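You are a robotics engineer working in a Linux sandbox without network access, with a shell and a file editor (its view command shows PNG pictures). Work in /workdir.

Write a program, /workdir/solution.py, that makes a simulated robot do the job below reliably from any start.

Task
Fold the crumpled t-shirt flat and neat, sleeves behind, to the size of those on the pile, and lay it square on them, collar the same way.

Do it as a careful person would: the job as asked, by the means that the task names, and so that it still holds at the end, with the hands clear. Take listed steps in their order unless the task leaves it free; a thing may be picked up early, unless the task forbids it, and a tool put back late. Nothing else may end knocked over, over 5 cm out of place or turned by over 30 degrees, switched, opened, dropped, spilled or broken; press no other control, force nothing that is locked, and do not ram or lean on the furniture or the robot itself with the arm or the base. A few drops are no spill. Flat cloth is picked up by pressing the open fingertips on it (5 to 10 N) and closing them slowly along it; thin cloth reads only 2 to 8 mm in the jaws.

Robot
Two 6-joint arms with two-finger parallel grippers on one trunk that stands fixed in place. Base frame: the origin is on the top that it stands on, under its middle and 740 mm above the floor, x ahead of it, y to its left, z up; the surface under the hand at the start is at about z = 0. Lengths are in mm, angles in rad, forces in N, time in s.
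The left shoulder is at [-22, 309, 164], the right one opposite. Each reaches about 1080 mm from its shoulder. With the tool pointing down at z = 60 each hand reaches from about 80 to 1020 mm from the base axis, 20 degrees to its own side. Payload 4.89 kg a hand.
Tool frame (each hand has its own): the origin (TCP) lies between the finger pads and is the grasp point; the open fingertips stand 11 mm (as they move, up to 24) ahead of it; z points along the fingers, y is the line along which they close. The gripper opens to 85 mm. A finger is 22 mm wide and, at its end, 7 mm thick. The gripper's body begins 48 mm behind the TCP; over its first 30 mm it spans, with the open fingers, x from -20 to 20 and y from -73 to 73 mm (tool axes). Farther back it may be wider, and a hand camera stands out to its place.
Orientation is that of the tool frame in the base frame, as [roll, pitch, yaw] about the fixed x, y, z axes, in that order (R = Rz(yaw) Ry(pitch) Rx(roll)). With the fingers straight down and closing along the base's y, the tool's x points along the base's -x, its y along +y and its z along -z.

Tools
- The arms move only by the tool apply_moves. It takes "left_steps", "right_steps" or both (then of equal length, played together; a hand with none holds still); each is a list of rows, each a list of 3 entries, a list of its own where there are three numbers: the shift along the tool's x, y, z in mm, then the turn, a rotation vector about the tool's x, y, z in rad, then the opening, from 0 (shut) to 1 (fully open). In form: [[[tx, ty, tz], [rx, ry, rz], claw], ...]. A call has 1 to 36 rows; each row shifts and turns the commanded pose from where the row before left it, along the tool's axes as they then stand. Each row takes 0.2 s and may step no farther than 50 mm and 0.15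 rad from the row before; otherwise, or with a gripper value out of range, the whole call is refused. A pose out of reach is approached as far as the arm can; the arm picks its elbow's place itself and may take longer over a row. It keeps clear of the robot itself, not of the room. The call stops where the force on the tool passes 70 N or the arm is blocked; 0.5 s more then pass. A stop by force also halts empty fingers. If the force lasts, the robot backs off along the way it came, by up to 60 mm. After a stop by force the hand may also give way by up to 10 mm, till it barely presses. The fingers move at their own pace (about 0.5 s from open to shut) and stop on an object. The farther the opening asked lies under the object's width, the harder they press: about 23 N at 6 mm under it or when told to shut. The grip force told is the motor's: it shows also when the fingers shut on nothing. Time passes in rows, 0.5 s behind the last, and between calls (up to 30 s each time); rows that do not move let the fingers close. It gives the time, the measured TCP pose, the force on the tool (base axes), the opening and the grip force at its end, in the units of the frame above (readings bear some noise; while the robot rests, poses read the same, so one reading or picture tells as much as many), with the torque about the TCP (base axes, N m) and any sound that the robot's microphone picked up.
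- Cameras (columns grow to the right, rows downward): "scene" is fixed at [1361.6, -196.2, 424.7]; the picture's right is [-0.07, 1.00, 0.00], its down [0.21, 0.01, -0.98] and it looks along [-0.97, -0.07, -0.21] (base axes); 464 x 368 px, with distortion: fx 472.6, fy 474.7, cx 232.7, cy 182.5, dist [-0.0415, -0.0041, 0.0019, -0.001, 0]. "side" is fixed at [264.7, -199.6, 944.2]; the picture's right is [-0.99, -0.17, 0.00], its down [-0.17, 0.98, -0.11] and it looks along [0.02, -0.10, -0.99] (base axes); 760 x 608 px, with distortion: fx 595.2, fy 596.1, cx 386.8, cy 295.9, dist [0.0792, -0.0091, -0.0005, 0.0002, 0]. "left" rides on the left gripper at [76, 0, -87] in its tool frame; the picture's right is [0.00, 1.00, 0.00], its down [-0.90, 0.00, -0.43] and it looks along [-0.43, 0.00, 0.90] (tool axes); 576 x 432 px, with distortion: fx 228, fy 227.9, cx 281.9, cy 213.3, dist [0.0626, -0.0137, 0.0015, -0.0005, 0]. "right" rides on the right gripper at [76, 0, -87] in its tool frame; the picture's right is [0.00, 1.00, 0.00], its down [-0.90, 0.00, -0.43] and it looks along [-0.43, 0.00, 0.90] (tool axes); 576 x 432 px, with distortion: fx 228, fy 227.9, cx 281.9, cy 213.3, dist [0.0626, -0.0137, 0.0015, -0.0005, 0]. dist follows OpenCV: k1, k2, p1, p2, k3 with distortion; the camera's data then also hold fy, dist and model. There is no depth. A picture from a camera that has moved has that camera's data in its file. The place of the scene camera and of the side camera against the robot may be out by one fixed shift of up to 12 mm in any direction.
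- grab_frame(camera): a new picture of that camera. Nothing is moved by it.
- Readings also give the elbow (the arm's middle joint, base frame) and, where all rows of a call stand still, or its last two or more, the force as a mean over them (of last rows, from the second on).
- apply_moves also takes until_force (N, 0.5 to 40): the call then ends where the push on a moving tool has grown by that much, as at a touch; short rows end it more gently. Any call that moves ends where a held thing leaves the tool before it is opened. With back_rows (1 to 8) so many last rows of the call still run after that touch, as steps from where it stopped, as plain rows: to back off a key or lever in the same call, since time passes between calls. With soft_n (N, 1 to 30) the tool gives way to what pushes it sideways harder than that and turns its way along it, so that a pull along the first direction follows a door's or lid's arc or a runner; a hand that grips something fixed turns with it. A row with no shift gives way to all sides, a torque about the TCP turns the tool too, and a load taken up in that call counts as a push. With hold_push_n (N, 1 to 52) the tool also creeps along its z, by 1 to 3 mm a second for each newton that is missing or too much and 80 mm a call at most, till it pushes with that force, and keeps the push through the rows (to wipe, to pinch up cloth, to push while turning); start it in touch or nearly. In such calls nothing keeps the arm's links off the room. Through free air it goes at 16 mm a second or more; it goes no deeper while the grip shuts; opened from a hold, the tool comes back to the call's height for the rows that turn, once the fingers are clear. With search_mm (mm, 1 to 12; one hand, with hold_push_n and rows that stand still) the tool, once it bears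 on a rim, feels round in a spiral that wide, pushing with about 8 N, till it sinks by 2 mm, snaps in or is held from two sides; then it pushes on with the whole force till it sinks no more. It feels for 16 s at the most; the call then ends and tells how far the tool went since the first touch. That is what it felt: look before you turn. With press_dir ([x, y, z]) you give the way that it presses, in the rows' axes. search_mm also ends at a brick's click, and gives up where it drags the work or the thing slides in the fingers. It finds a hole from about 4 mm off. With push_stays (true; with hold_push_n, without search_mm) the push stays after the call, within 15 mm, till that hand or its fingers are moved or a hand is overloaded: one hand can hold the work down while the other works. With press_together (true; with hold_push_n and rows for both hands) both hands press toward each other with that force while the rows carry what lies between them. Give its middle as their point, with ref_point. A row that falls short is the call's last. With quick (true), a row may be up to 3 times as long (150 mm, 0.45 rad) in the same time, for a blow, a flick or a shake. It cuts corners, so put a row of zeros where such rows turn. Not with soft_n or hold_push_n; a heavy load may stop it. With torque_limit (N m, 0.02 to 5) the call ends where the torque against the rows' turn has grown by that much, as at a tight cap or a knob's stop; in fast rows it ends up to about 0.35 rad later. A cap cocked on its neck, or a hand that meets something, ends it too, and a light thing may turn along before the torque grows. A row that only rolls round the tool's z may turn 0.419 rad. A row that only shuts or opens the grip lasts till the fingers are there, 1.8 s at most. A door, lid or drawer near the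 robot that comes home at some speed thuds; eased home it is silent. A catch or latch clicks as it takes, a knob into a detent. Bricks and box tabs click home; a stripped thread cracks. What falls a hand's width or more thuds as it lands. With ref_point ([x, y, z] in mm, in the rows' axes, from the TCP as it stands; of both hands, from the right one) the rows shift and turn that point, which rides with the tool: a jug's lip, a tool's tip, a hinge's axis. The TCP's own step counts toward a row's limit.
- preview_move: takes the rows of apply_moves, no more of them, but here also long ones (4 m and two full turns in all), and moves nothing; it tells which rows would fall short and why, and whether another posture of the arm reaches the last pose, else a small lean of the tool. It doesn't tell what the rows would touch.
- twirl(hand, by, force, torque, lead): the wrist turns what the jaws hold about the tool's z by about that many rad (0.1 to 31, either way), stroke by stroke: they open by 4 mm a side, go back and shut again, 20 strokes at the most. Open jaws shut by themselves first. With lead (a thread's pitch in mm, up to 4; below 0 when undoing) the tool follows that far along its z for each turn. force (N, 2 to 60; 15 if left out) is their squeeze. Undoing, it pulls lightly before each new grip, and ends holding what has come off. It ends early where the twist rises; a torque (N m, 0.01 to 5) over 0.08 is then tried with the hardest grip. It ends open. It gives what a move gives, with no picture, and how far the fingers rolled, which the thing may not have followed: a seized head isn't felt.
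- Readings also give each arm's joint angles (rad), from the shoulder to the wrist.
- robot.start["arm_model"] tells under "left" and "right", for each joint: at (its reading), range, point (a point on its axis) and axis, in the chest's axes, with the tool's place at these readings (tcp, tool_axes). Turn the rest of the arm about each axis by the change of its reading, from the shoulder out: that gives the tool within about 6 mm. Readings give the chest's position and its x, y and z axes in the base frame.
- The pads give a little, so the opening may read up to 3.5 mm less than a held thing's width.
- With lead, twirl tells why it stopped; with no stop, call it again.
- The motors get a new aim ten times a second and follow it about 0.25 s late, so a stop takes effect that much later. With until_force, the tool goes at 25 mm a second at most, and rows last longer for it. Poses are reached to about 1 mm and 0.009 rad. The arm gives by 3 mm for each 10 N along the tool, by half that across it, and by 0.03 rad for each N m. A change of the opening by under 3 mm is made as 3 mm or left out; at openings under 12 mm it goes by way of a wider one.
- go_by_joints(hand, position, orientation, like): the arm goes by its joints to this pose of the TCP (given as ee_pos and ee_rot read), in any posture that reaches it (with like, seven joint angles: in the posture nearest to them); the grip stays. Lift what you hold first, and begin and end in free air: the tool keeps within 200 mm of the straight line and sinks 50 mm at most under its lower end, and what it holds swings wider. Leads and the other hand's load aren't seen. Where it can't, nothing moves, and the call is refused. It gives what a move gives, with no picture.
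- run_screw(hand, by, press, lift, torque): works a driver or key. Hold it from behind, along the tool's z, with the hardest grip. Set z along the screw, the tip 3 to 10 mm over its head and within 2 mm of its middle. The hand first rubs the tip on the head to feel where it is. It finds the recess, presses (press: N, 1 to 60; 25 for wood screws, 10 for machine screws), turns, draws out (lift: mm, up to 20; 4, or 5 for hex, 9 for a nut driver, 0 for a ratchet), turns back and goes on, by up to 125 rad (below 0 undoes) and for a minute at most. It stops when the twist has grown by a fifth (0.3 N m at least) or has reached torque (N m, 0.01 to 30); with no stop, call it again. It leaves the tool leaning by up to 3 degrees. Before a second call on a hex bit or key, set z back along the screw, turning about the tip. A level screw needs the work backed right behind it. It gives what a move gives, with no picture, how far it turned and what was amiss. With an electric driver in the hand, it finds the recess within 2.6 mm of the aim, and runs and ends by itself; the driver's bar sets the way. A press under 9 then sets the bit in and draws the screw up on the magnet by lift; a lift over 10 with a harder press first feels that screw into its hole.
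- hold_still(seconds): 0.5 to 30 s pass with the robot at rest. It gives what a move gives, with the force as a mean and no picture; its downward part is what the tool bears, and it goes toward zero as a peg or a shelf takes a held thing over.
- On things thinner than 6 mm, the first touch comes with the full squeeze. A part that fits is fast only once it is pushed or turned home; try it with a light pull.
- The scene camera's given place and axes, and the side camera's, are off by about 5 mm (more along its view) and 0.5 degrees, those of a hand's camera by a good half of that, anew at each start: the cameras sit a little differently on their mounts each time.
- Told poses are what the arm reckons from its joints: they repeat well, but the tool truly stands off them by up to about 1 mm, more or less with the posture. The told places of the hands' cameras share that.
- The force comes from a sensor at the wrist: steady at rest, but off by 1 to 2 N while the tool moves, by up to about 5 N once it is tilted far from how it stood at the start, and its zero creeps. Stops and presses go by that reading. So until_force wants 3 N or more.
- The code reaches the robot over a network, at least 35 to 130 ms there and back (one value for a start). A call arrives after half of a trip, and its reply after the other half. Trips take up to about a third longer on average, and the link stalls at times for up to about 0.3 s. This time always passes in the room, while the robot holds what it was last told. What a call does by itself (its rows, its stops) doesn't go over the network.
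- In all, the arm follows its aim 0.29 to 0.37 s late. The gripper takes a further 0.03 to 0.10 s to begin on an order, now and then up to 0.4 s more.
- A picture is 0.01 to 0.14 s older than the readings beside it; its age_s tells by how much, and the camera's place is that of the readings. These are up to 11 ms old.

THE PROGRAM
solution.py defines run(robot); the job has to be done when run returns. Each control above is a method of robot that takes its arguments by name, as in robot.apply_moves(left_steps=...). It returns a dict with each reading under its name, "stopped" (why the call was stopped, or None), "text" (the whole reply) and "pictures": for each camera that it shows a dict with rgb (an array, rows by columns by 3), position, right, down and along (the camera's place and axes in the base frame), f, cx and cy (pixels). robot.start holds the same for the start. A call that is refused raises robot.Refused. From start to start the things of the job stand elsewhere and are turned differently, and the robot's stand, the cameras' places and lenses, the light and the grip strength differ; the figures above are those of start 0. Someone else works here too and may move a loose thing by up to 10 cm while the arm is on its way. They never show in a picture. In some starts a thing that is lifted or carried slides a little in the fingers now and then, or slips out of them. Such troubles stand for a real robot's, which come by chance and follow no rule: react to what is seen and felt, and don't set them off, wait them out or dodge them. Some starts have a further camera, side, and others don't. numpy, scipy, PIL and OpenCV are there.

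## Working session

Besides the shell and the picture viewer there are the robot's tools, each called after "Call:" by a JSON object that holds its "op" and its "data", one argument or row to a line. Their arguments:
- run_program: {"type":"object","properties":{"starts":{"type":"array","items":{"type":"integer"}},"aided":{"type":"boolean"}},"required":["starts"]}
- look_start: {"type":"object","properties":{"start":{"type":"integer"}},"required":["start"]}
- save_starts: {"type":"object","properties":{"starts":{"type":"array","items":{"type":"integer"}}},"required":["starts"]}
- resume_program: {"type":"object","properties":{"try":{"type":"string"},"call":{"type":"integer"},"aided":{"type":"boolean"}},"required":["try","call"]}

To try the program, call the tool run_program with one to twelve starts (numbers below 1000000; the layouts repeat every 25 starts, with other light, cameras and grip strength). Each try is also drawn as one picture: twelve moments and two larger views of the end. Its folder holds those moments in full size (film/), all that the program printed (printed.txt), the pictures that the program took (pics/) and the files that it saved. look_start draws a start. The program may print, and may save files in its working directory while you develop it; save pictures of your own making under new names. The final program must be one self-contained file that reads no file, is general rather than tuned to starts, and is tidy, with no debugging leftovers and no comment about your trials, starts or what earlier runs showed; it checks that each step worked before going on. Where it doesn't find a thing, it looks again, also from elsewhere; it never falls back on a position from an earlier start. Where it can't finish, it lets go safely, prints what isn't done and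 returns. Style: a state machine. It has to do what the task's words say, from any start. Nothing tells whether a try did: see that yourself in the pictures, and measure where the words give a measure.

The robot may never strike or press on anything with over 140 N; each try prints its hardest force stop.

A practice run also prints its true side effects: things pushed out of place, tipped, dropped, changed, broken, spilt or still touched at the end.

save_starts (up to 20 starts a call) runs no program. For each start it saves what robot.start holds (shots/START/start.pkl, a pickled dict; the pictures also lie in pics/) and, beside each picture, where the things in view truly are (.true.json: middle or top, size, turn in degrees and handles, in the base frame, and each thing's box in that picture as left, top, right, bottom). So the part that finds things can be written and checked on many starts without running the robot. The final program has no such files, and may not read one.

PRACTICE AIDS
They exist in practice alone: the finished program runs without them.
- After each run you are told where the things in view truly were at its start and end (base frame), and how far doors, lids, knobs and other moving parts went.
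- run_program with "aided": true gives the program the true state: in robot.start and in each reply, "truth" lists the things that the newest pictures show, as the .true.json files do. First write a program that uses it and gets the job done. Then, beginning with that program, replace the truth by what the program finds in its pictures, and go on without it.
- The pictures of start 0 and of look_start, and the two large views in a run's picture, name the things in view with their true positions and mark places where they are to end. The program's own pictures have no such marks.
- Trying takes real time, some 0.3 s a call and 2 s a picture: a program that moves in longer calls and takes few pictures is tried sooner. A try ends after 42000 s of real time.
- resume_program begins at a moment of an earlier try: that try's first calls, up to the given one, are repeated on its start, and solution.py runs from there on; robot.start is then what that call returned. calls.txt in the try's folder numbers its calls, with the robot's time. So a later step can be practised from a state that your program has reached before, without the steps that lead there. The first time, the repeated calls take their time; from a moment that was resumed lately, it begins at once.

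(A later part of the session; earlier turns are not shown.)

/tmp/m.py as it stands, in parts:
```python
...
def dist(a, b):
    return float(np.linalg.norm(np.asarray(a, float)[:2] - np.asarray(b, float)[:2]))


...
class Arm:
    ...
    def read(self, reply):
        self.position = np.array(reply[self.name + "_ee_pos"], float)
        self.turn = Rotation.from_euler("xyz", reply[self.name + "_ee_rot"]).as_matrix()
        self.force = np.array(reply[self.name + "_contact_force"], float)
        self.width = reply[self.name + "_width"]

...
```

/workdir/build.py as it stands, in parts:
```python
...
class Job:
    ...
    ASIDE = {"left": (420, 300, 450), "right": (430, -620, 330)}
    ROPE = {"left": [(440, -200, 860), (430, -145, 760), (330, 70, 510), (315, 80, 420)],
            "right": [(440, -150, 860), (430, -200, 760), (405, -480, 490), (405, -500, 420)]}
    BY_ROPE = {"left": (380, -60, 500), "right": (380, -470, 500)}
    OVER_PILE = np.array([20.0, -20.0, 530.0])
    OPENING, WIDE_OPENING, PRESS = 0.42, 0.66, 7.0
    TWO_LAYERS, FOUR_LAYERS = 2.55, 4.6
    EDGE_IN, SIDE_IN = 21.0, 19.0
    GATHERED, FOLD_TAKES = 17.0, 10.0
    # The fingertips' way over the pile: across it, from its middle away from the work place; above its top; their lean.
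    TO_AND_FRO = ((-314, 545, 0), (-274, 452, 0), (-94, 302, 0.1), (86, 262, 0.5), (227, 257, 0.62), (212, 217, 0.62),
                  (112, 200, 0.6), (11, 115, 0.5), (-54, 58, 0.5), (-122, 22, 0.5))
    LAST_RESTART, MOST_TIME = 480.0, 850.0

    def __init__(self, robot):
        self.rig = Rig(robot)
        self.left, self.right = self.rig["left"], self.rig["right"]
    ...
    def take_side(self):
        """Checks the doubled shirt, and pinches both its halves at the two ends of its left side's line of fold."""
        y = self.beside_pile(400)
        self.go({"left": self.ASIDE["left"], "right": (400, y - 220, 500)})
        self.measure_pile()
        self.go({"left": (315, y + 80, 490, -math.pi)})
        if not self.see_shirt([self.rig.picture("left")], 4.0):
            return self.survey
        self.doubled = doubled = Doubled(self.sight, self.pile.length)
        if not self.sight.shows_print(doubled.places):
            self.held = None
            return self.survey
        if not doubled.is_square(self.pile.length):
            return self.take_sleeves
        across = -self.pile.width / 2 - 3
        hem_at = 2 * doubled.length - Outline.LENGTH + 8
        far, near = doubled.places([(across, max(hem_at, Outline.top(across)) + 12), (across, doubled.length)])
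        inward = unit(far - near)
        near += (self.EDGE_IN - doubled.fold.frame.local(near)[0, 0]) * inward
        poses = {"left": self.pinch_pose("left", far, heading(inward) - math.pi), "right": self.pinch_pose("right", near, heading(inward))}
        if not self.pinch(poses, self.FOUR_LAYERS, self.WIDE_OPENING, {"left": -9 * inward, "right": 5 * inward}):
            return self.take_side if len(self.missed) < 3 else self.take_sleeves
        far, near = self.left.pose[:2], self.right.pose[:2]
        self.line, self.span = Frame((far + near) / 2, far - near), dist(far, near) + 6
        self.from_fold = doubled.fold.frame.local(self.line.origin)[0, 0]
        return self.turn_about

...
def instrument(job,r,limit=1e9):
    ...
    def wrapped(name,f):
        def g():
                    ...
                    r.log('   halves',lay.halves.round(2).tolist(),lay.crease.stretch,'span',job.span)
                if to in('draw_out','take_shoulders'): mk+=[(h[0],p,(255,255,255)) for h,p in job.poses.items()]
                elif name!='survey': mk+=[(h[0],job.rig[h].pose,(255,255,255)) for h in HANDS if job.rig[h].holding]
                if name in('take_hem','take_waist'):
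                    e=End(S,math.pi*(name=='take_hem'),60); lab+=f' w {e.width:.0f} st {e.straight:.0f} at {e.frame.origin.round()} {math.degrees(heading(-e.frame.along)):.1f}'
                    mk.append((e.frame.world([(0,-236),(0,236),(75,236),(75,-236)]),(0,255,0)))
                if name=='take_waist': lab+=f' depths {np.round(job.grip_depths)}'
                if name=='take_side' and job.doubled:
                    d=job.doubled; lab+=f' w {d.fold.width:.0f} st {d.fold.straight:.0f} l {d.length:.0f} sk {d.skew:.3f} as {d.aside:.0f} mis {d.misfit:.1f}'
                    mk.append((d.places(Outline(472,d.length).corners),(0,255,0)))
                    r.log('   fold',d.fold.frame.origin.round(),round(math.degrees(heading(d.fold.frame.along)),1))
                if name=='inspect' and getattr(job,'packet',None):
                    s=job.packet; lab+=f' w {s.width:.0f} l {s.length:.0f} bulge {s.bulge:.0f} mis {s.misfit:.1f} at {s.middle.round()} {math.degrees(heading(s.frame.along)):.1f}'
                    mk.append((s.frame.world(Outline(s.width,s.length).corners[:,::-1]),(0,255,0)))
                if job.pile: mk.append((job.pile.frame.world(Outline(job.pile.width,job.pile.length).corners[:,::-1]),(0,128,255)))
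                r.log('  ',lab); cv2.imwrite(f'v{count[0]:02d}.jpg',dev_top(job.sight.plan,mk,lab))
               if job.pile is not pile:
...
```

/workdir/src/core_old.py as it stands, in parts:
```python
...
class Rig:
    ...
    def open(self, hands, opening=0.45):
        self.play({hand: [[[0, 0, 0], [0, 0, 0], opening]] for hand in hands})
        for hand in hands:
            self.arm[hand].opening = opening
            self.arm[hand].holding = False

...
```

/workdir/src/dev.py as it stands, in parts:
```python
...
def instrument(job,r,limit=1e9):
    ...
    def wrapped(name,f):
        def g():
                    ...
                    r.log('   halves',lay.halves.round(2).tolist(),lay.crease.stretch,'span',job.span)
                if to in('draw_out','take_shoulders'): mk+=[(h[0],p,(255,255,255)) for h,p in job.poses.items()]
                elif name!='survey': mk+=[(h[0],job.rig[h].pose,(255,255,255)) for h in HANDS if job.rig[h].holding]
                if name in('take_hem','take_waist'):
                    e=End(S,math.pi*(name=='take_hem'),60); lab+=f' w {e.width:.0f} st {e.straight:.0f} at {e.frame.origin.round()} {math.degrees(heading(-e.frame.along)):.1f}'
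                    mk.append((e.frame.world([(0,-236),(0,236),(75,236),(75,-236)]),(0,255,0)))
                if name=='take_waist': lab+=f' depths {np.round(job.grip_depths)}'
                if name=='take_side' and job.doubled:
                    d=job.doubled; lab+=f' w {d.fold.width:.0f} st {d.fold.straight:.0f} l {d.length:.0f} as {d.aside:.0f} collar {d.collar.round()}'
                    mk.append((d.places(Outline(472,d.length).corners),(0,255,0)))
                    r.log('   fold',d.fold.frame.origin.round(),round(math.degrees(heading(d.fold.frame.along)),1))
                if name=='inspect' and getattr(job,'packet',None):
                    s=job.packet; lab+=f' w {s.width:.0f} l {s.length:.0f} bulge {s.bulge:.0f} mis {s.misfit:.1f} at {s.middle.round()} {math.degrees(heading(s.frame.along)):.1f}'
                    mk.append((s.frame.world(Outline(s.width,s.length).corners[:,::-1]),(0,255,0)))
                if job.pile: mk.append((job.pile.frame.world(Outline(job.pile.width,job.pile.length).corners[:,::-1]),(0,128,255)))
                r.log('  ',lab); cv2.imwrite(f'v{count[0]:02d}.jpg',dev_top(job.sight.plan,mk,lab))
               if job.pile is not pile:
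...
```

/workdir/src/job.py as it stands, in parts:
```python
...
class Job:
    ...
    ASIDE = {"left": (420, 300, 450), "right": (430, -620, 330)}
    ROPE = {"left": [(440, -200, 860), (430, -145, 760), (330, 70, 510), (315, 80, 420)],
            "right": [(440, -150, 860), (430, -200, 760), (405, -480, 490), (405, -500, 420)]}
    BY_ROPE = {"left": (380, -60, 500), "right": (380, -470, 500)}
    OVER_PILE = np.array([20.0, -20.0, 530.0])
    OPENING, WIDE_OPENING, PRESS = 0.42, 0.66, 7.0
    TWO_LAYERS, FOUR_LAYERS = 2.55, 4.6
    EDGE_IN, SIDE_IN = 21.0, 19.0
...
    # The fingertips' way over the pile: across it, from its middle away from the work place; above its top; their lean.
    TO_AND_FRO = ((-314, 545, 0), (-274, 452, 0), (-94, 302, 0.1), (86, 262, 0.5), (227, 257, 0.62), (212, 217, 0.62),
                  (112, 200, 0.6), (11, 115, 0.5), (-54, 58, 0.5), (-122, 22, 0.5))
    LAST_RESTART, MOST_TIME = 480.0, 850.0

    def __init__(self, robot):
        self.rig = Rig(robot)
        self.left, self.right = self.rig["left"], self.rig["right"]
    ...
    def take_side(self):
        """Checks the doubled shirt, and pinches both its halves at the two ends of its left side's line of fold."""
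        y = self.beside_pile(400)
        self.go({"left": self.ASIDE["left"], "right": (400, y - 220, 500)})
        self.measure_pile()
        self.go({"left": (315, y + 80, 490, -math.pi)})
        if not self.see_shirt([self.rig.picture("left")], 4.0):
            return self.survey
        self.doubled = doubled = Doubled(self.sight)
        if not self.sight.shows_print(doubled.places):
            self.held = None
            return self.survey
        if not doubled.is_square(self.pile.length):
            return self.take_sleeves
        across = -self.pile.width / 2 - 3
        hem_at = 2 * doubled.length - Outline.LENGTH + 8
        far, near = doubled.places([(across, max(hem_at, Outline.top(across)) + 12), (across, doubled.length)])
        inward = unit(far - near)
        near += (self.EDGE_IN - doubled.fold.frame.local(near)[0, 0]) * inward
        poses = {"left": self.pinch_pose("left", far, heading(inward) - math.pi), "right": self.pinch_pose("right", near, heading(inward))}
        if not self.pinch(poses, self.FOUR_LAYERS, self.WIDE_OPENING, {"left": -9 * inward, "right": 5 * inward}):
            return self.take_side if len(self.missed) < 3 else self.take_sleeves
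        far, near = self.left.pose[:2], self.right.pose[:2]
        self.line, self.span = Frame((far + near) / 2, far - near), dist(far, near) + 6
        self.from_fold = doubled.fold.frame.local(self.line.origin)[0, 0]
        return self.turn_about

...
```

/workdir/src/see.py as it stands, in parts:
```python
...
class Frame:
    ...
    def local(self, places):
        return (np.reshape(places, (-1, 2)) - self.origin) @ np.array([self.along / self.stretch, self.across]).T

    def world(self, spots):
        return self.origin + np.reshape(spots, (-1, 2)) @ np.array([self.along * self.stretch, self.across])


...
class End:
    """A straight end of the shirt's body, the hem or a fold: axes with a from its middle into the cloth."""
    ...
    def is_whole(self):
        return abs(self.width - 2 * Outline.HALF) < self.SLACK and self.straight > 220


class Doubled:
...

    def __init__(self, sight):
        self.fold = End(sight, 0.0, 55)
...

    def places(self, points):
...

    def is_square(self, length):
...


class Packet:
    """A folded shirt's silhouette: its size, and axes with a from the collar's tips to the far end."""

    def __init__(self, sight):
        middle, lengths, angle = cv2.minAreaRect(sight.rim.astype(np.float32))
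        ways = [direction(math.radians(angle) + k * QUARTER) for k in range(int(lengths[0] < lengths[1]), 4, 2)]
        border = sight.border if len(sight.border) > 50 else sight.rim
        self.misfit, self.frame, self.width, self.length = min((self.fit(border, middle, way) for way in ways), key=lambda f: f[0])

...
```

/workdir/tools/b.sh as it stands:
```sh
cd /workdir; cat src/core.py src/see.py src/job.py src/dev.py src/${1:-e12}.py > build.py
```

```bash
cd /workdir; for f in core see job; do cp src/$f.py src/${f}_024.py; done
python3 - <<'E'
import re
p='src/see.py'; s=open(p).read()
a=s.index('class Doubled:'); b=s.index('class Packet:')
s=s[:a]+'''class Doubled:
    """The shirt folded across once, the chest on top: its fold, and where the two tips of its collar lie from that."""

    def __init__(self, sight):
        self.fold = End(sight, 0.0, 55)
        spots = self.fold.frame.local(sight.rim)
        tips = np.array([spots[np.argmax(spots[:, 0] - 999 * (np.abs(spots[:, 1] - way * 78) > 50))] for way in (1, -1)])
        self.length, self.aside = tips.mean(0)
        self.collar = tips[0] - tips[1]

    def places(self, points):
        """Where points (u, v) of the chest lie."""
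        return self.fold.frame.world([self.length, self.aside] + np.reshape(points, (-1, 2))[:, ::-1] * [-1, 1])

    def is_square(self, length):
        return (self.fold.is_whole() and self.fold.straight > 300 and dist(self.collar, (0, 150)) < 16
                and -14 < self.length - length < 17 and abs(self.aside) < 22)


'''+s[b:]
open(p,'w').write(s)
p='src/job.py'; s=open(p).read()
s=s.replace("Doubled(self.sight, self.pile.length)","Doubled(self.sight)")
s=s.replace("GATHERED, FOLD_TAKES = 17.0, 10.0","GATHERED, FOLD_TAKES = 17.0, 3.0")
open(p,'w').write(s)
p='src/dev.py'; s=open(p).read()
s=s.replace("sk {d.skew:.3f} as {d.aside:.0f} mis {d.misfit:.1f}","as {d.aside:.0f} collar {d.collar.round()}")
open(p,'w').write(s)
E
cat runs/024_start90/log.txt | cut -c1-190
```

```text
Wed Dec 30 02:00:54 2026
layout 15
-- find_pile at call 0
#1 [    4] t=1.6 find_pile n=4  L[300 -79 559] w85.3 F[-0.1 -0.3 -0.5] R[330 -580 560] w85.3 F[0.0 0.3 0.4] 
#2 pic 1 left find_pile ([[311, -187, 36], [240, -88, 38], [203, -175, 35], [330, -234, 43], [149, -263, 35]], 0.3)
#3 pic 2 right find_pile ([[311, -187, 36], [240, -88, 38], [203, -175, 35], [330, -234, 43], [149, -263, 35]], 0.3)
#4 [   11] t=3.8 find_pile n=6  L[394 282 130] w85.3 F[0.2 -0.1 0.2] R[330 -580 560] w85.3 F[-0.1 0.2 0.6] 
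#5 [   22] t=8.1 find_pile n=9  L[394 282 49] w85.3 F[0.4 -0.1 0.3] R[330 -580 560] w85.3 F[0.0 0.3 0.5] STOP stopped in row 7 (left hand): the force on the tool changed by as much as was as
#6 [   30] t=10.2 find_pile n=7  L[373 292 530] w85.3 F[-0.1 0.1 0.0] R[330 -580 560] w85.3 F[-0.3 0.0 0.6] 
#7 pic 3 left find_pile ([[311, -187, 36], [240, -88, 38], [203, -175, 35], [330, -234, 43], [149, -263, 35]], 0.3)
   pile [[343. 297.]] 0.6 279 364 top 38.0 edge 548.0
-- survey at call 7
#8 [   37] t=12.3 survey n=5  L[299 -80 560] w85.3 F[-0.1 0.1 0.0] R[330 -580 560] w85.3 F[-0.2 0.1 0.6] 
#9 pic 4 left survey ([[311, -187, 36], [240, -88, 38], [203, -175, 35], [330, -234, 43], [149, -263, 35]], 0.3)
#10 pic 5 right survey ([[311, -187, 36], [240, -88, 38], [203, -175, 35], [330, -234, 43], [149, -263, 35]], 0.3)
   1 t=12.3 survey>draw_out
-- draw_out at call 10
#11 [   46] t=14.7 draw_out n=7  L[420 300 451] w85.3 F[-0.1 -0.3 0.1] R[332 -8 300] w85.3 F[0.2 0.4 0.3] 
#12 [   87] t=17.1 draw_out n=8  L[420 300 451] w85.3 F[-0.1 -0.5 0.1] R[332 -8 30] w36.5 F[-0.3 -0.1 1.4] 
#13 [  306] t=20.6 draw_out n=9 push L[420 300 451] w85.3 F[-0.1 -0.6 0.0] R[333 -8 29] w3.5 F[0.1 -0.6 5.9] 
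-- lay_rope at call 13
#14 [  471] t=23.9 lay_rope n=12  L[420 300 451] w85.3 F[0.0 -0.6 0.0] R[439 -150 858] w3.5 F[-1.9 -0.1 -1.2] 
#15 [  598] t=26.9 lay_rope n=11  L[380 -60 500] w85.3 F[0.2 -0.1 0.2] R[404 -501 417] w3.5 F[0.0 0.1 0.0] 
-- take_tail at call 15
#16 pic 6 left take_tail ([[426, -561, 2], [365, -567, 286], [380, -489, 39], [384, -288, 7], [501, -391, 28]], 0.16)
#17 [  726] t=29.5 take_tail n=9  L[346 -292 30] w35.6 F[0.0 -0.2 0.8] R[404 -500 418] w3.5 F[0.0 -0.1 -0.2] 
#18 [ 1131] t=37.0 take_tail n=9 push L[346 -292 27] w8.1 F[0.5 -0.4 7.8] R[404 -500 418] w3.5 F[0.1 0.0 -0.2] 
   2 t=37.0 take_tail>spread
-- spread at call 18
#19 [ 1255] t=39.7 spread n=9  L[434 -31 568] w7.3 F[-0.7 -0.6 -0.6] R[437 -569 568] w3.5 F[-0.1 0.5 -0.6] 
#20 [ 1294] t=40.6 spread n=1  L[436 -8 568] w7.3 F[-0.2 -1.3 -0.3] R[437 -593 569] w3.5 F[-0.2 0.9 -0.5] 
#21 [ 1359] t=42.2 spread n=1  L[437 15 567] w4.9 F[-0.2 -2.7 -0.3] R[437 -616 568] w3.5 F[-0.3 3.0 -0.6] 
#22 [ 1398] t=43.1 spread n=1  L[438 26 567] w4.9 F[-0.2 -4.3 -0.6] R[438 -627 568] w3.5 F[-0.2 4.2 -0.4] 
#23 [ 1468] t=45.0 spread n=4  L[603 26 570] w4.9 F[-1.2 -3.8 -0.6] R[610 -626 569] w3.5 F[-0.5 3.7 -0.3] 
#24 [ 1751] t=50.3 spread n=23  L[160 60 34] w4.9 F[0.8 -3.2 2.0] R[172 -592 37] w3.5 F[0.1 4.6 1.6] 
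#25 [ 1802] t=51.4 spread n=1  L[158 60 33] w35.6 F[0.1 -0.1 0.2] R[171 -593 37] w35.6 F[-0.5 1.6 1.6] 
-- survey at call 25
#26 [ 1876] t=54.3 survey n=10  L[300 -80 557] w35.6 F[-0.5 0.2 -0.5] R[330 -580 558] w35.6 F[-0.4 0.3 -0.1] 
#27 pic 7 left survey ([[530, -353, 13], [269, -670, 2], [487, -464, 8], [173, 7, 12], [374, -115, 2]], 0.53)
#28 pic 8 right survey ([[530, -353, 13], [269, -670, 2], [487, -464, 8], [173, 7, 12], [374, -115, 2]], 0.53)
   grips [([258.0, 122.0], [190.0, 10.0], 28), ([-340.0, 189.0], [466.0, -474.0], 0)]
   halves [[0.89, 69.0, 307.0], [0.89, 23.0, 284.0]] 1.0 span 551.880381869922
   3 t=54.3 survey>take_shoulders mis 0.23 right 1.0
-- take_shoulders at call 28
#29 [ 1922] t=57.8 take_shoulders n=10  L[190 10 28] w35.9 F[-0.4 0.3 2.9] R[466 -474 28] w35.6 F[0.1 0.4 0.8] 
#30 [ 2111] t=61.3 take_shoulders n=9 push L[191 10 28] w3.2 F[-0.7 -0.8 7.4] R[466 -475 26] w3.2 F[-1.0 0.5 5.8] 
-- show_hem at call 30
#31 [ 2288] t=64.0 show_hem n=9  L[437 -24 548] w3.2 F[-0.3 -0.4 -0.6] R[437 -575 548] w2.7 F[-0.3 1.0 -0.7] 
#32 [ 2326] t=64.9 show_hem n=1  L[437 -6 548] w3.2 F[-0.2 -1.3 -0.9] R[437 -594 548] w2.7 F[-0.2 1.5 -0.5] 
#33 [ 2364] t=65.8 show_hem n=1  L[437 9 548] w3.2 F[0.0 -3.3 -0.9] R[438 -608 548] w2.7 F[0.0 3.5 -0.6] 
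#34 [ 2417] t=67.3 show_hem n=4  L[604 10 551] w3.2 F[-1.3 -3.1 -0.9] R[612 -608 548] w2.7 F[-0.3 3.2 -0.6] 
#35 [ 2552] t=71.2 show_hem n=16  L[287 60 327] w3.2 F[0.3 -3.1 -1.0] R[288 -557 326] w2.7 F[0.2 3.4 -0.8] 
#36 pic 9 left show_hem ([[570, -11, -130], [560, -465, -106], [295, -565, 298], [285, 65, 288], [319, -161, 251]], 0.43)
#37 pic 10 right show_hem ([[565, -12, -131], [559, -465, -106], [295, -565, 298], [285, 65, 288], [319, -161, 250]], 0.43)
#38 [ 2598] t=72.4 show_hem n=1  L[287 60 357] w3.2 F[0.1 -3.5 -1.1] R[287 -558 356] w2.7 F[0.1 3.6 -0.9] 
#39 pic 11 left show_hem ([[580, -11, -104], [572, -463, -78], [295, -566, 328], [284, 65, 317], [318, -162, 279]], 0.44)
#40 pic 12 right show_hem ([[580, -12, -104], [571, -463, -78], [295, -566, 328], [285, 65, 317], [319, -162, 280]], 0.44)
#41 [ 2645] t=73.5 show_hem n=1  L[287 61 387] w3.2 F[-0.1 -3.5 -1.1] R[287 -558 387] w2.7 F[-0.4 3.5 -0.6] 
#42 pic 13 left show_hem ([[581, -12, -74], [580, -461, -42], [295, -566, 359], [283, 66, 348], [316, -161, 310]], 0.44)
#43 pic 14 right show_hem ([[582, -14, -71], [578, -463, -44], [295, -566, 359], [283, 66, 348], [317, -161, 310]], 0.44)
#44 [ 2691] t=74.6 show_hem n=1  L[287 61 418] w3.2 F[-0.1 -3.3 -1.4] R[287 -558 417] w2.7 F[0.0 3.4 -0.8] 
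#45 pic 15 left show_hem ([[583, -13, -36], [569, -470, -6], [295, -565, 389], [283, 66, 378], [318, -161, 340]], 0.44)
#46 pic 16 right show_hem ([[576, -9, -33], [563, -472, 0], [295, -565, 389], [283, 66, 378], [316, -161, 339]], 0.44)
#47 [ 2750] t=75.7 show_hem n=1  L[286 60 447] w3.2 F[-0.1 -3.3 -0.9] R[287 -558 446] w2.7 F[-0.1 3.2 -0.9] 
#48 pic 17 left show_hem ([[503, -10, 14], [462, -476, 2], [294, -566, 418], [281, 66, 409], [313, -161, 367]], 0.33)
#49 pic 18 right show_hem ([[503, -10, 14], [462, -476, 2], [295, -566, 418], [281, 66, 409], [313, -161, 368]], 0.33)
#50 [ 2946] t=79.4 show_hem n=14  L[158 60 69] w3.2 F[0.3 -3.3 -0.1] R[174 -558 69] w2.7 F[-0.4 4.9 1.0] 
#51 pic 19 scene show_hem ([[501, -10, 14], [457, -477, 2], [166, -566, 43], [166, 65, 32], [209, -160, 15]], 0.51)
#52 [ 3020] t=80.8 show_hem n=1  L[158 61 68] w35.9 F[0.4 -0.6 0.2] R[174 -558 70] w35.9 F[-0.5 1.9 1.1] 
-- take_hem at call 52
#53 [ 3105] t=83.5 take_hem n=10  L[399 -49 467] w35.9 F[-0.4 0.0 -0.3] R[399 -449 467] w35.9 F[-0.3 0.1 -0.1] 
#54 pic 20 left take_hem ([[496, -9, 14], [460, -479, 2], [189, -572, 11], [150, 65, 15], [218, -208, 6]], 0.56)
#55 pic 21 right take_hem ([[496, -9, 14], [460, -479, 2], [189, -572, 11], [150, 65, 15], [218, -208, 6]], 0.56)
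#56 [ 3212] t=86.7 take_hem n=11  L[468 -22 28] w35.9 F[-0.1 -0.4 0.2] R[437 -458 28] w35.9 F[0.0 0.6 1.7] 
#57 [ 3502] t=94.6 take_hem n=9 push L[468 -21 26] w4.1 F[0.0 -0.9 6.5] R[437 -458 26] w2.4 F[-1.3 1.1 6.2] 
#58 [ 3566] t=96.4 take_hem n=5  L[468 -21 26] w4.1 F[-0.1 -0.7 6.6] R[433 -452 28] w41.3 F[-0.2 0.3 0.2] 
#59 [ 3731] t=99.9 take_hem n=9 push L[468 -21 26] w4.1 F[0.0 -0.7 6.5] R[434 -452 27] w3.5 F[1.1 0.7 7.6] 
   4 t=99.9 take_hem>lay_by_hem w 475 st 482 at [ 473. -242.] -4.1
-- lay_by_hem at call 59
#60 [ 3890] t=102.9 lay_by_hem n=11  L[426 100 705] w4.1 F[-1.8 -1.3 -1.0] R[432 -336 705] w3.5 F[-0.5 0.2 -1.0] 
#61 [ 3948] t=103.8 lay_by_hem n=1  L[426 108 705] w4.1 F[-1.2 -2.4 -0.7] R[431 -344 706] w3.5 F[-0.3 1.4 -1.1] 
#62 [ 4003] t=104.7 lay_by_hem n=1  L[426 114 705] w4.1 F[-1.6 -4.1 -1.3] R[431 -351 705] w3.5 F[-0.2 3.5 -0.7] 
#63 [ 4104] t=106.3 lay_by_hem n=4  L[595 115 704] w3.5 F[-3.2 -3.9 -1.0] R[599 -351 706] w3.5 F[-0.4 2.5 -1.2] 
#64 [ 4361] t=111.8 lay_by_hem n=24  L[148 115 35] w3.5 F[1.0 -3.2 0.3] R[168 -352 34] w3.2 F[0.0 5.9 1.1] 
-- take_waist at call 64
#65 [ 4404] t=112.9 take_waist n=1  L[147 116 34] w35.6 F[0.2 -0.1 -0.3] R[168 -352 34] w3.2 F[-0.2 2.8 1.1] 
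#66 [ 4505] t=115.7 take_waist n=10  L[318 -59 517] w35.6 F[-0.4 -0.3 -0.3] R[168 -352 34] w3.2 F[-0.2 2.9 1.0] 
#67 pic 22 left take_waist ([[156, 92, 14], [151, -377, 5], [608, -391, -49], [589, 102, -108], [553, -167, -208]], 0.61)
   slant -0.011
   sides [ 266.214 -206.903]
#68 [ 4608] t=118.5 take_waist n=10  L[428 70 28] w35.6 F[-0.2 -0.5 0.1] R[168 -352 34] w3.2 F[-0.3 2.9 1.4] 
#69 [ 4723] t=122.0 take_waist n=9 push L[429 69 26] w3.2 F[-0.1 -1.0 7.3] R[168 -352 34] w3.2 F[0.0 3.3 1.0] 
#70 [ 4761] t=123.1 take_waist n=1  L[429 69 26] w3.2 F[-0.1 -1.0 7.4] R[168 -352 35] w35.6 F[-1.3 4.4 3.0] 
#71 [ 4845] t=125.1 take_waist n=6  L[429 69 26] w3.2 F[-0.1 -1.3 7.3] R[412 -365 158] w35.1 F[-0.5 0.2 0.1] 
#72 [ 4965] t=126.8 take_waist n=5  L[429 69 26] w3.2 F[-0.3 -1.0 7.5] R[413 -366 27] w35.1 F[-0.6 0.2 0.4] 
#73 [ 5154] t=130.3 take_waist n=9 push L[429 69 26] w3.2 F[-0.1 -0.9 7.3] R[413 -366 26] w2.4 F[0.1 0.9 6.0] 
#74 [ 5207] t=132.0 take_waist n=5  L[429 69 26] w3.2 F[0.0 -1.1 7.3] R[412 -360 28] w41.6 F[-0.1 0.2 0.4] 
#75 [ 5298] t=135.0 take_waist n=9 push L[429 69 26] w3.2 F[-0.1 -0.9 7.2] R[413 -360 26] w3.2 F[1.3 -0.3 7.2] 
   sides [     nan -227.767]
   5 t=135.0 take_waist>fold_across w nan st 410 at [ 133. -135.] -178.0 depths [21. 41.]
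-- fold_across at call 75
#76 [ 5408] t=137.5 fold_across n=8  L[610 -23 454] w3.2 F[-0.6 -0.7 -0.6] R[611 -463 453] w3.2 F[-0.5 0.2 -0.3] 
#77 [ 5602] t=142.2 fold_across n=20  L[175 -24 34] w3.5 F[0.6 -0.5 1.5] R[194 -464 36] w3.2 F[-0.7 1.9 1.3] 
#78 pic 23 scene fold_across ([[483, -23, 2], [455, -506, 3], [377, -591, 8], [384, 29, 23], [504, -251, 2]], 0.52)
#79 [ 5662] t=143.4 fold_across n=1  L[175 -24 34] w35.6 F[0.3 -0.3 0.1] R[194 -464 36] w36.5 F[-1.4 2.0 2.9] 
-- take_side at call 79
#80 [ 5743] t=146.2 take_side n=10  L[419 300 447] w35.6 F[-0.3 -0.2 -0.3] R[399 -463 498] w36.5 F[-0.8 0.3 -0.5] 
#81 [ 5746] t=147.1 take_side n=1  L[373 290 527] w35.6 F[-0.1 -0.1 -0.1] R[399 -463 497] w36.5 F[-0.6 0.3 0.0] 
#82 pic 24 left take_side ([[483, -23, 2], [455, -506, 3], [377, -591, 8], [384, 29, 23], [504, -250, 2]], 0.54)
#83 [ 5756] t=150.6 take_side n=12  L[314 -164 488] w35.6 F[-0.1 -0.1 -0.2] R[399 -463 497] w36.5 F[-0.7 0.4 -0.2] 
#84 pic 25 left take_side ([[483, -23, 2], [455, -506, 3], [377, -591, 8], [384, 29, 23], [504, -250, 2]], 0.54)
#85 [ 5810] t=154.3 take_side n=14  L[443 -104 29] w56.4 F[0.2 -0.3 -0.1] R[183 -96 28] w56.4 F[-0.3 -0.2 0.9] 
#86 [ 6103] t=157.8 take_side n=11 push L[444 -104 28] w6.5 F[-0.3 -0.6 6.9] R[183 -95 29] w6.8 F[-0.7 -0.4 8.1] 
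   fold [ 161. -251.] -1.0
   6 t=157.8 take_side>turn_about w 486 st 484 l 361 sk -0.014 as 13 mis 2.8
   pile [[342. 296.]] 0.5 280 364 top 38.0 edge 548.0
-- turn_about at call 86
#87 [ 6833] t=163.8 turn_about n=26  L[236 -24 605] w5.9 F[2.4 -0.3 -0.4] R[503 -30 605] w5.7 F[-3.7 -0.3 0.1] 
-- stack at call 87
#88 [ 7745] t=171.8 stack n=36  L[233 212 106] w5.9 F[3.2 0.5 1.2] R[500 211 105] w5.1 F[-4.3 0.6 1.3] 
#89 [ 7895] t=173.1 stack n=3  L[234 161 79] w5.9 F[3.2 0.8 1.5] R[501 160 79] w5.1 F[-5.2 0.8 1.1] 
#90 [ 7998] t=174.2 stack n=1  L[234 161 79] w35.9 F[0.8 0.3 1.4] R[501 160 78] w35.1 F[-2.6 0.5 1.0] 
-- inspect at call 90
#91 [ 8044] t=178.4 inspect n=17  L[360 276 527] w35.9 F[-0.3 -0.6 -0.5] R[430 -620 327] w35.1 F[-0.4 -0.1 0.4] 
#92 pic 26 left inspect ([[199, 226, 41], [228, 305, 41], [312, 227, 40], [303, 338, 49], [171, 293, 41]], 0.29)
   overhang [6] astray [-13. -10.] neat True
#93 pic 27 scene inspect ([[199, 226, 41], [228, 305, 41], [312, 227, 40], [303, 338, 49], [171, 293, 41]], 0.29)
#94 pic 28 side inspect ([[199, 226, 41], [228, 305, 41], [312, 227, 40], [303, 338, 49], [171, 293, 41]], 0.29)
FINAL {'name': 'blue work t-shirt', 'centre': [355.0, 295.0, 49.0], 'corners': [[521.0, 169.0, 51.0], [514.0, 433.0, 64.0], [183.0, 429.0, 50.0], [192.0, 148.0, 55.0]], 'top_z': 81.0, 'own_c
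Wed Dec 30 04:15:02 2026
```

```bash
cd /workdir; cat tools/t45.py; for r in runs/024*; do echo "== $r"; grep -E '^   [0-9]+ t=|grips \[|STOP|END' $r/log.txt | grep -v find_pile | cut -c1-170; done
```

```text
exec(open('tools/lays.py').read())
ims=[]; n=ok=0
for run in sys.argv[1:]:
    job=job_for(run)
    for k,(pics,ends,lab) in enumerate(lays(run)):
        vs=G(run,*pics); job.see_shirt(vs,4.0)
        for a in job.rig.arm.values(): a.read(vs[-1].state); a.pose=m.pose_of(a.position,a.turn,0.)
        job.lay=lay=m.Lay(job.sight,ends); job.missed=[]
        got=[]; cp=m.Job.choose_pair
        def f(pair):
            got[:]=pair; return cp(job,pair)
        job.choose_pair=f
        t=time.time(); r=job.choose_shoulders(); n+=1; ok+=r
        print(run,k,f'mis {lay.misfit:.2f}',lay.right_side,r,[(g.point.round().tolist(),g.place.round().tolist(),round(g.cost),round(job.poses[h][3],2)) for h,g in zip(m.HANDS,got)] if r else '',round(job.span or 0),round(time.time()-t,1))
        mk=[]
        if r:
            for h,p in job.poses.items():
                mk.append((h[0],p,(255,255,255))); e=m.direction(p[3]+m.QUARTER)*20; mk.append(([p[:2]-e,p[:2]+e],(0,255,255)))
        ims.append(draw(job,lay,f'{run[-2:]} {k} {r}',mk))
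print(ok,'of',n)
cv2.imwrite('view/a.png',sheet(ims,5,380))
== runs/024_start88
   1 t=12.1 survey>draw_out
   2 t=43.4 take_tail>spread
   grips [([330.0, 182.0], [176.0, 41.0], 9), ([-340.0, 189.0], [402.0, -532.0], 0)]
   3 t=58.7 survey>take_shoulders mis 0.31 right -0.0
   4 t=88.0 take_hem>survey w 544 st 298 at [ 266. -238.] 6.4
   5 t=89.5 survey>draw_out mis 1.24 right -0.0
   6 t=118.8 take_tail>spread
   7 t=133.9 survey>draw_out mis 0.25 right -0.0
   8 t=159.5 take_tail>spread
   grips [([-300.0, 160.0], [244.0, 55.0], 0), ([175.0, 77.0], [416.0, -208.0], 2)]
   9 t=174.9 survey>take_shoulders mis 0.21 right 0.0
   10 t=216.9 take_hem>lay_by_hem w 471 st 418 at [ 451. -119.] 15.2
   11 t=240.1 take_waist>None w nan st 416 at [ 133. -118.] -177.4 depths [22. 21.]
END Enough()
== runs/024_start89
   1 t=12.0 survey>draw_out
   2 t=41.0 take_tail>spread
   grips [([234.0, 139.0], [194.0, -24.0], 33), ([-340.0, 189.0], [468.0, -462.0], 0)]
   3 t=57.1 survey>take_shoulders mis 0.30 right 1.0
   4 t=109.5 take_hem>lay_by_hem w 474 st 476 at [ 489. -173.] 0.3
   5 t=148.4 take_waist>fold_across w nan st 446 at [ 135. -136.] -177.1 depths [21. 21.]
   6 t=164.4 take_side>take_sleeves w 480 st 464 l 346 sk 0.071 as -34 mis 9.7
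   grips [([284.0, 185.0], [360.0, 40.0], 0), ([-284.0, 185.0], [366.0, -528.0], 0)]
   7 t=211.3 take_hem>lay_by_hem w 476 st 406 at [ 456. -259.] 1.5
   8 t=245.3 take_waist>fold_across w nan st 432 at [ 139. -124.] -177.9 depths [21. 21.]
END Enough()
== runs/024_start90
   1 t=12.3 survey>draw_out
   2 t=37.0 take_tail>spread
   grips [([258.0, 122.0], [190.0, 10.0], 28), ([-340.0, 189.0], [466.0, -474.0], 0)]
   3 t=54.3 survey>take_shoulders mis 0.23 right 1.0
   4 t=99.9 take_hem>lay_by_hem w 475 st 482 at [ 473. -242.] -4.1
   5 t=135.0 take_waist>fold_across w nan st 410 at [ 133. -135.] -178.0 depths [21. 41.]
   6 t=157.8 take_side>turn_about w 486 st 484 l 361 sk -0.014 as 13 mis 2.8
== runs/024_start91
   1 t=12.7 survey>draw_out
   2 t=43.7 take_tail>spread
   grips [([252.0, 126.0], [202.0, -2.0], 28), ([-340.0, 189.0], [478.0, -450.0], 0)]
   3 t=61.5 survey>take_shoulders mis 0.28 right 1.0
   4 t=128.7 take_hem>lay_by_hem w 472 st 456 at [ 465. -269.] -10.1
   5 t=145.1 take_waist>recover w nan st 264 at [ 199. -146.] 167.9 depths [20. 46.]
   6 t=165.5 take_tail>spread
   grips [([175.0, 77.0], [325.0, -22.0], 0), ([-260.0, 156.0], [530.0, -422.0], 15)]
   7 t=183.1 survey>take_shoulders mis 0.19 right 1.0
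   8 t=238.6 take_hem>lay_by_hem w 465 st 418 at [ 510. -214.] -3.3
END Enough()
== runs/024_start92
   1 t=12.7 survey>draw_out
   2 t=38.6 take_tail>spread
   grips [([252.0, 113.0], [180.0, 8.0], 28), ([-340.0, 189.0], [488.0, -450.0], 0)]
   3 t=55.1 survey>take_shoulders mis 0.31 right 1.0
   4 t=120.3 take_hem>lay_by_hem w 476 st 482 at [ 478. -260.] -2.3
   5 t=156.1 take_waist>fold_across w 448 st 444 at [ 148. -123.] -178.7 depths [21. 21.]
   6 t=184.5 take_side>turn_about w 476 st 488 l 353 sk 0.011 as 1 mis 3.6
== runs/024_start93
   1 t=12.2 survey>draw_out
   2 t=41.7 take_tail>spread
   3 t=58.3 survey>draw_out mis 0.29 right 1.0
   4 t=82.7 survey>draw_out
   5 t=121.9 take_tail>spread
   6 t=139.3 survey>draw_out mis 0.68 right -0.0
   7 t=163.9 take_tail>spread
   grips [([-205.0, 91.0], [291.0, 4.0], 0), ([260.0, 156.0], [493.0, -406.0], 20)]
   8 t=181.4 survey>take_shoulders mis 0.25 right -1.0
   9 t=214.2 take_hem>survey w 462 st 404 at [ 474. -266.] -4.5
   grips [([300.0, 185.0], [206.0, 50.0], 20), ([-267.0, 255.0], [196.0, -496.0], 23)]
   10 t=216.0 survey>take_shoulders mis 0.36 right -0.0
END Enough()
== runs/024_start94
   1 t=12.1 survey>draw_out
   2 t=41.0 take_tail>spread
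   grips [([306.0, 161.0], [186.0, 44.0], 23), ([-340.0, 189.0], [464.0, -452.0], 0)]
   3 t=56.0 survey>take_shoulders mis 0.22 right 1.0
   4 t=95.5 take_hem>lay_by_hem w 475 st 480 at [ 463. -257.] -5.3
   5 t=144.7 take_waist>fold_across w nan st 360 at [ 130. -136.] -179.4 depths [21. 21.]
   6 t=172.4 take_side>turn_about w 481 st 498 l 362 sk 0.036 as -2 mis 2.8
== runs/024_start95
   1 t=11.8 survey>draw_out
   2 t=35.7 take_tail>spread
   grips [([330.0, 182.0], [174.0, 27.0], 14), ([-340.0, 189.0], [476.0, -496.0], 0)]
   3 t=51.7 survey>take_shoulders mis 0.34 right 1.0
   4 t=105.6 take_hem>lay_by_hem w 470 st 478 at [ 470. -324.] 3.3
   5 t=142.9 take_waist>fold_across w 480 st 330 at [ 180. -161.] 170.5 depths [43. 21.]
   6 t=170.8 take_side>turn_about w 482 st 410 l 375 sk -0.007 as 0 mis 2.1
== runs/024_start96
   1 t=12.6 survey>draw_out
   2 t=38.0 take_tail>spread
   grips [([266.0, 152.0], [180.0, -12.0], 33), ([-300.0, 160.0], [478.0, -459.0], 0)]
   3 t=54.5 survey>take_shoulders mis 0.25 right 1.0
   4 t=97.3 take_hem>lay_by_hem w 476 st 480 at [ 471. -241.] 1.5
   5 t=127.6 take_waist>fold_across w nan st 414 at [ 136. -130.] -178.7 depths [21. 21.]
   6 t=143.8 take_side>take_sleeves w 484 st 486 l 350 sk 0.121 as -32 mis 9.8
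   grips [([287.0, 185.0], [384.0, 38.0], 0), ([-287.0, 185.0], [336.0, -534.0], 0)]
   7 t=191.1 take_hem>lay_by_hem w 481 st 452 at [ 466. -283.] -2.1
   8 t=225.0 take_waist>fold_across w nan st 424 at [ 137. -116.] -178.2 depths [22. 20.]
   9 t=240.8 take_side>None w 480 st 488 l 356 sk 0.021 as -4 mis 4.0
END Enough()
== runs/024_start97
   1 t=13.5 survey>draw_out
   2 t=35.8 take_tail>spread
   3 t=51.3 survey>draw_out mis 0.23 right -0.0
   4 t=76.6 take_tail>spread
   5 t=91.0 survey>draw_out mis 0.25 right -0.0
   6 t=116.4 take_tail>spread
   7 t=132.1 survey>draw_out mis 0.55 right 0.0
   8 t=157.1 take_tail>spread
   grips [([260.0, 156.0], [524.0, -283.0], 18), ([-175.0, 77.0], [281.0, -672.0], 0)]
   9 t=174.4 survey>take_shoulders mis 0.22 right -0.0
   10 t=211.7 take_hem>lay_by_hem w 478 st 486 at [ 499. -147.] 5.4
   11 t=243.9 take_waist>fold_across w nan st 436 at [ 144. -118.] -179.1 depths [21. 21.]
END Enough()
== runs/024_start98
   1 t=12.9 survey>draw_out
   2 t=35.2 take_tail>spread
   grips [([301.0, 166.0], [178.0, -16.0], 28), ([-330.0, 182.0], [479.0, -473.0], 0)]
   3 t=52.1 survey>take_shoulders mis 0.34 right 1.0
   4 t=98.5 take_hem>lay_by_hem w 470 st 468 at [ 463. -283.] -8.7
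   5 t=144.0 take_waist>fold_across w nan st 414 at [ 135. -125.] -179.1 depths [20. 21.]
   6 t=173.2 take_side>turn_about w 477 st 482 l 347 sk 0.039 as 3 mis 4.8
== runs/024_start99
   1 t=14.0 survey>draw_out
   2 t=40.1 take_tail>spread
   grips [([330.0, 182.0], [199.0, 35.0], 20), ([-340.0, 189.0], [480.0, -462.0], 0)]
   3 t=57.1 survey>take_shoulders mis 0.23 right 1.0
   4 t=103.1 take_hem>lay_by_hem w 477 st 480 at [ 476. -292.] 3.0
   5 t=140.7 take_waist>fold_across w nan st 442 at [ 139. -137.] -177.5 depths [21. 42.]
   6 t=168.7 take_side>turn_about w 486 st 482 l 362 sk 0.011 as 0 mis 3.7
```

```bash
cd /workdir; time python3 tools/t45.py $(ls runs | grep ^024) | cut -c1-200
```

```text
024_start88 0 mis 0.31 -0.0 True [([330.0, 182.0], [175.0, 42.0], 9, np.float64(-2.59)), ([-340.0, 189.0], [402.0, -532.0], 0, np.float64(-0.82))] 620 0.1
024_start88 1 mis 0.25 0.0 False  620 0.1
024_start88 2 mis 0.21 0.0 True [([-300.0, 160.0], [244.0, 54.0], 0, np.float64(-2.82)), ([175.0, 77.0], [416.0, -208.0], 1, np.float64(-1.09))] 432 0.1
024_start89 0 mis 0.30 1.0 True [([236.0, 141.0], [194.0, -24.0], 33, np.float64(-1.55)), ([-330.0, 182.0], [466.0, -454.0], 2, np.float64(-1.19))] 518 0.1
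024_start90 0 mis 0.23 1.0 True [([258.0, 121.0], [190.0, 10.0], 28, np.float64(-1.54)), ([-340.0, 189.0], [466.0, -474.0], 0, np.float64(-0.71))] 551 0.1
024_start91 0 mis 0.28 1.0 True [([252.0, 126.0], [202.0, -2.0], 28, np.float64(-1.53)), ([-340.0, 189.0], [478.0, -450.0], 0, np.float64(-0.66))] 545 0.1
024_start91 1 mis 0.18 1.0 True [([175.0, 77.0], [325.0, -22.0], 0, np.float64(-0.56)), ([-260.0, 156.0], [530.0, -421.0], 15, np.float64(-1.32))] 392 0.1
024_start92 0 mis 0.31 1.0 True [([252.0, 113.0], [180.0, 8.0], 28, np.float64(-1.54)), ([-340.0, 189.0], [488.0, -450.0], 0, np.float64(-0.67))] 547 0.1
024_start93 0 mis 0.29 1.0 False  0 0.1
024_start93 1 mis 0.69 -0.0 False  0 0.1
024_start93 2 mis 0.26 -1.0 True [([-205.0, 91.0], [291.0, 4.0], 0, np.float64(-0.53)), ([260.0, 156.0], [491.0, -406.0], 20, np.float64(-1.29))] 420 0.1
024_start94 0 mis 0.22 -1.0 True [([-304.0, 160.0], [186.0, 44.0], 23, np.float64(-1.58)), ([340.0, 189.0], [464.0, -452.0], 0, np.float64(-0.71))] 595 0.1
024_start95 0 mis 0.34 1.0 True [([330.0, 182.0], [175.0, 27.0], 13, np.float64(-2.54)), ([-340.0, 189.0], [476.0, -496.0], 0, np.float64(-0.69))] 620 0.1
024_start96 0 mis 0.25 1.0 True [([266.0, 152.0], [180.0, -12.0], 33, np.float64(-1.52)), ([-300.0, 160.0], [477.0, -460.0], 0, np.float64(-1.24))] 516 0.1
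024_start97 0 mis 0.22 0.0 False  0 0.1
024_start97 1 mis 0.25 -0.0 False  0 0.1
024_start97 2 mis 0.55 0.0 False  0 0.1
024_start97 3 mis 0.22 0.0 True [([-260.0, 156.0], [522.0, -282.0], 19, np.float64(-1.92)), ([205.0, 91.0], [259.0, -685.0], 1, np.float64(-2.68))] 420 0.1
024_start98 0 mis 0.34 1.0 True [([309.0, 171.0], [178.0, -16.0], 28, np.float64(-1.5)), ([-330.0, 182.0], [479.0, -472.0], 0, np.float64(-1.17))] 589 0.1
024_start99 0 mis 0.23 1.0 True [([330.0, 182.0], [198.0, 34.0], 20, np.float64(-2.61)), ([-340.0, 189.0], [480.0, -462.0], 0, np.float64(-0.67))] 620 0.1
14 of 20
real	0m23.844s
user	0m30.075s
sys	0m1.496s
```

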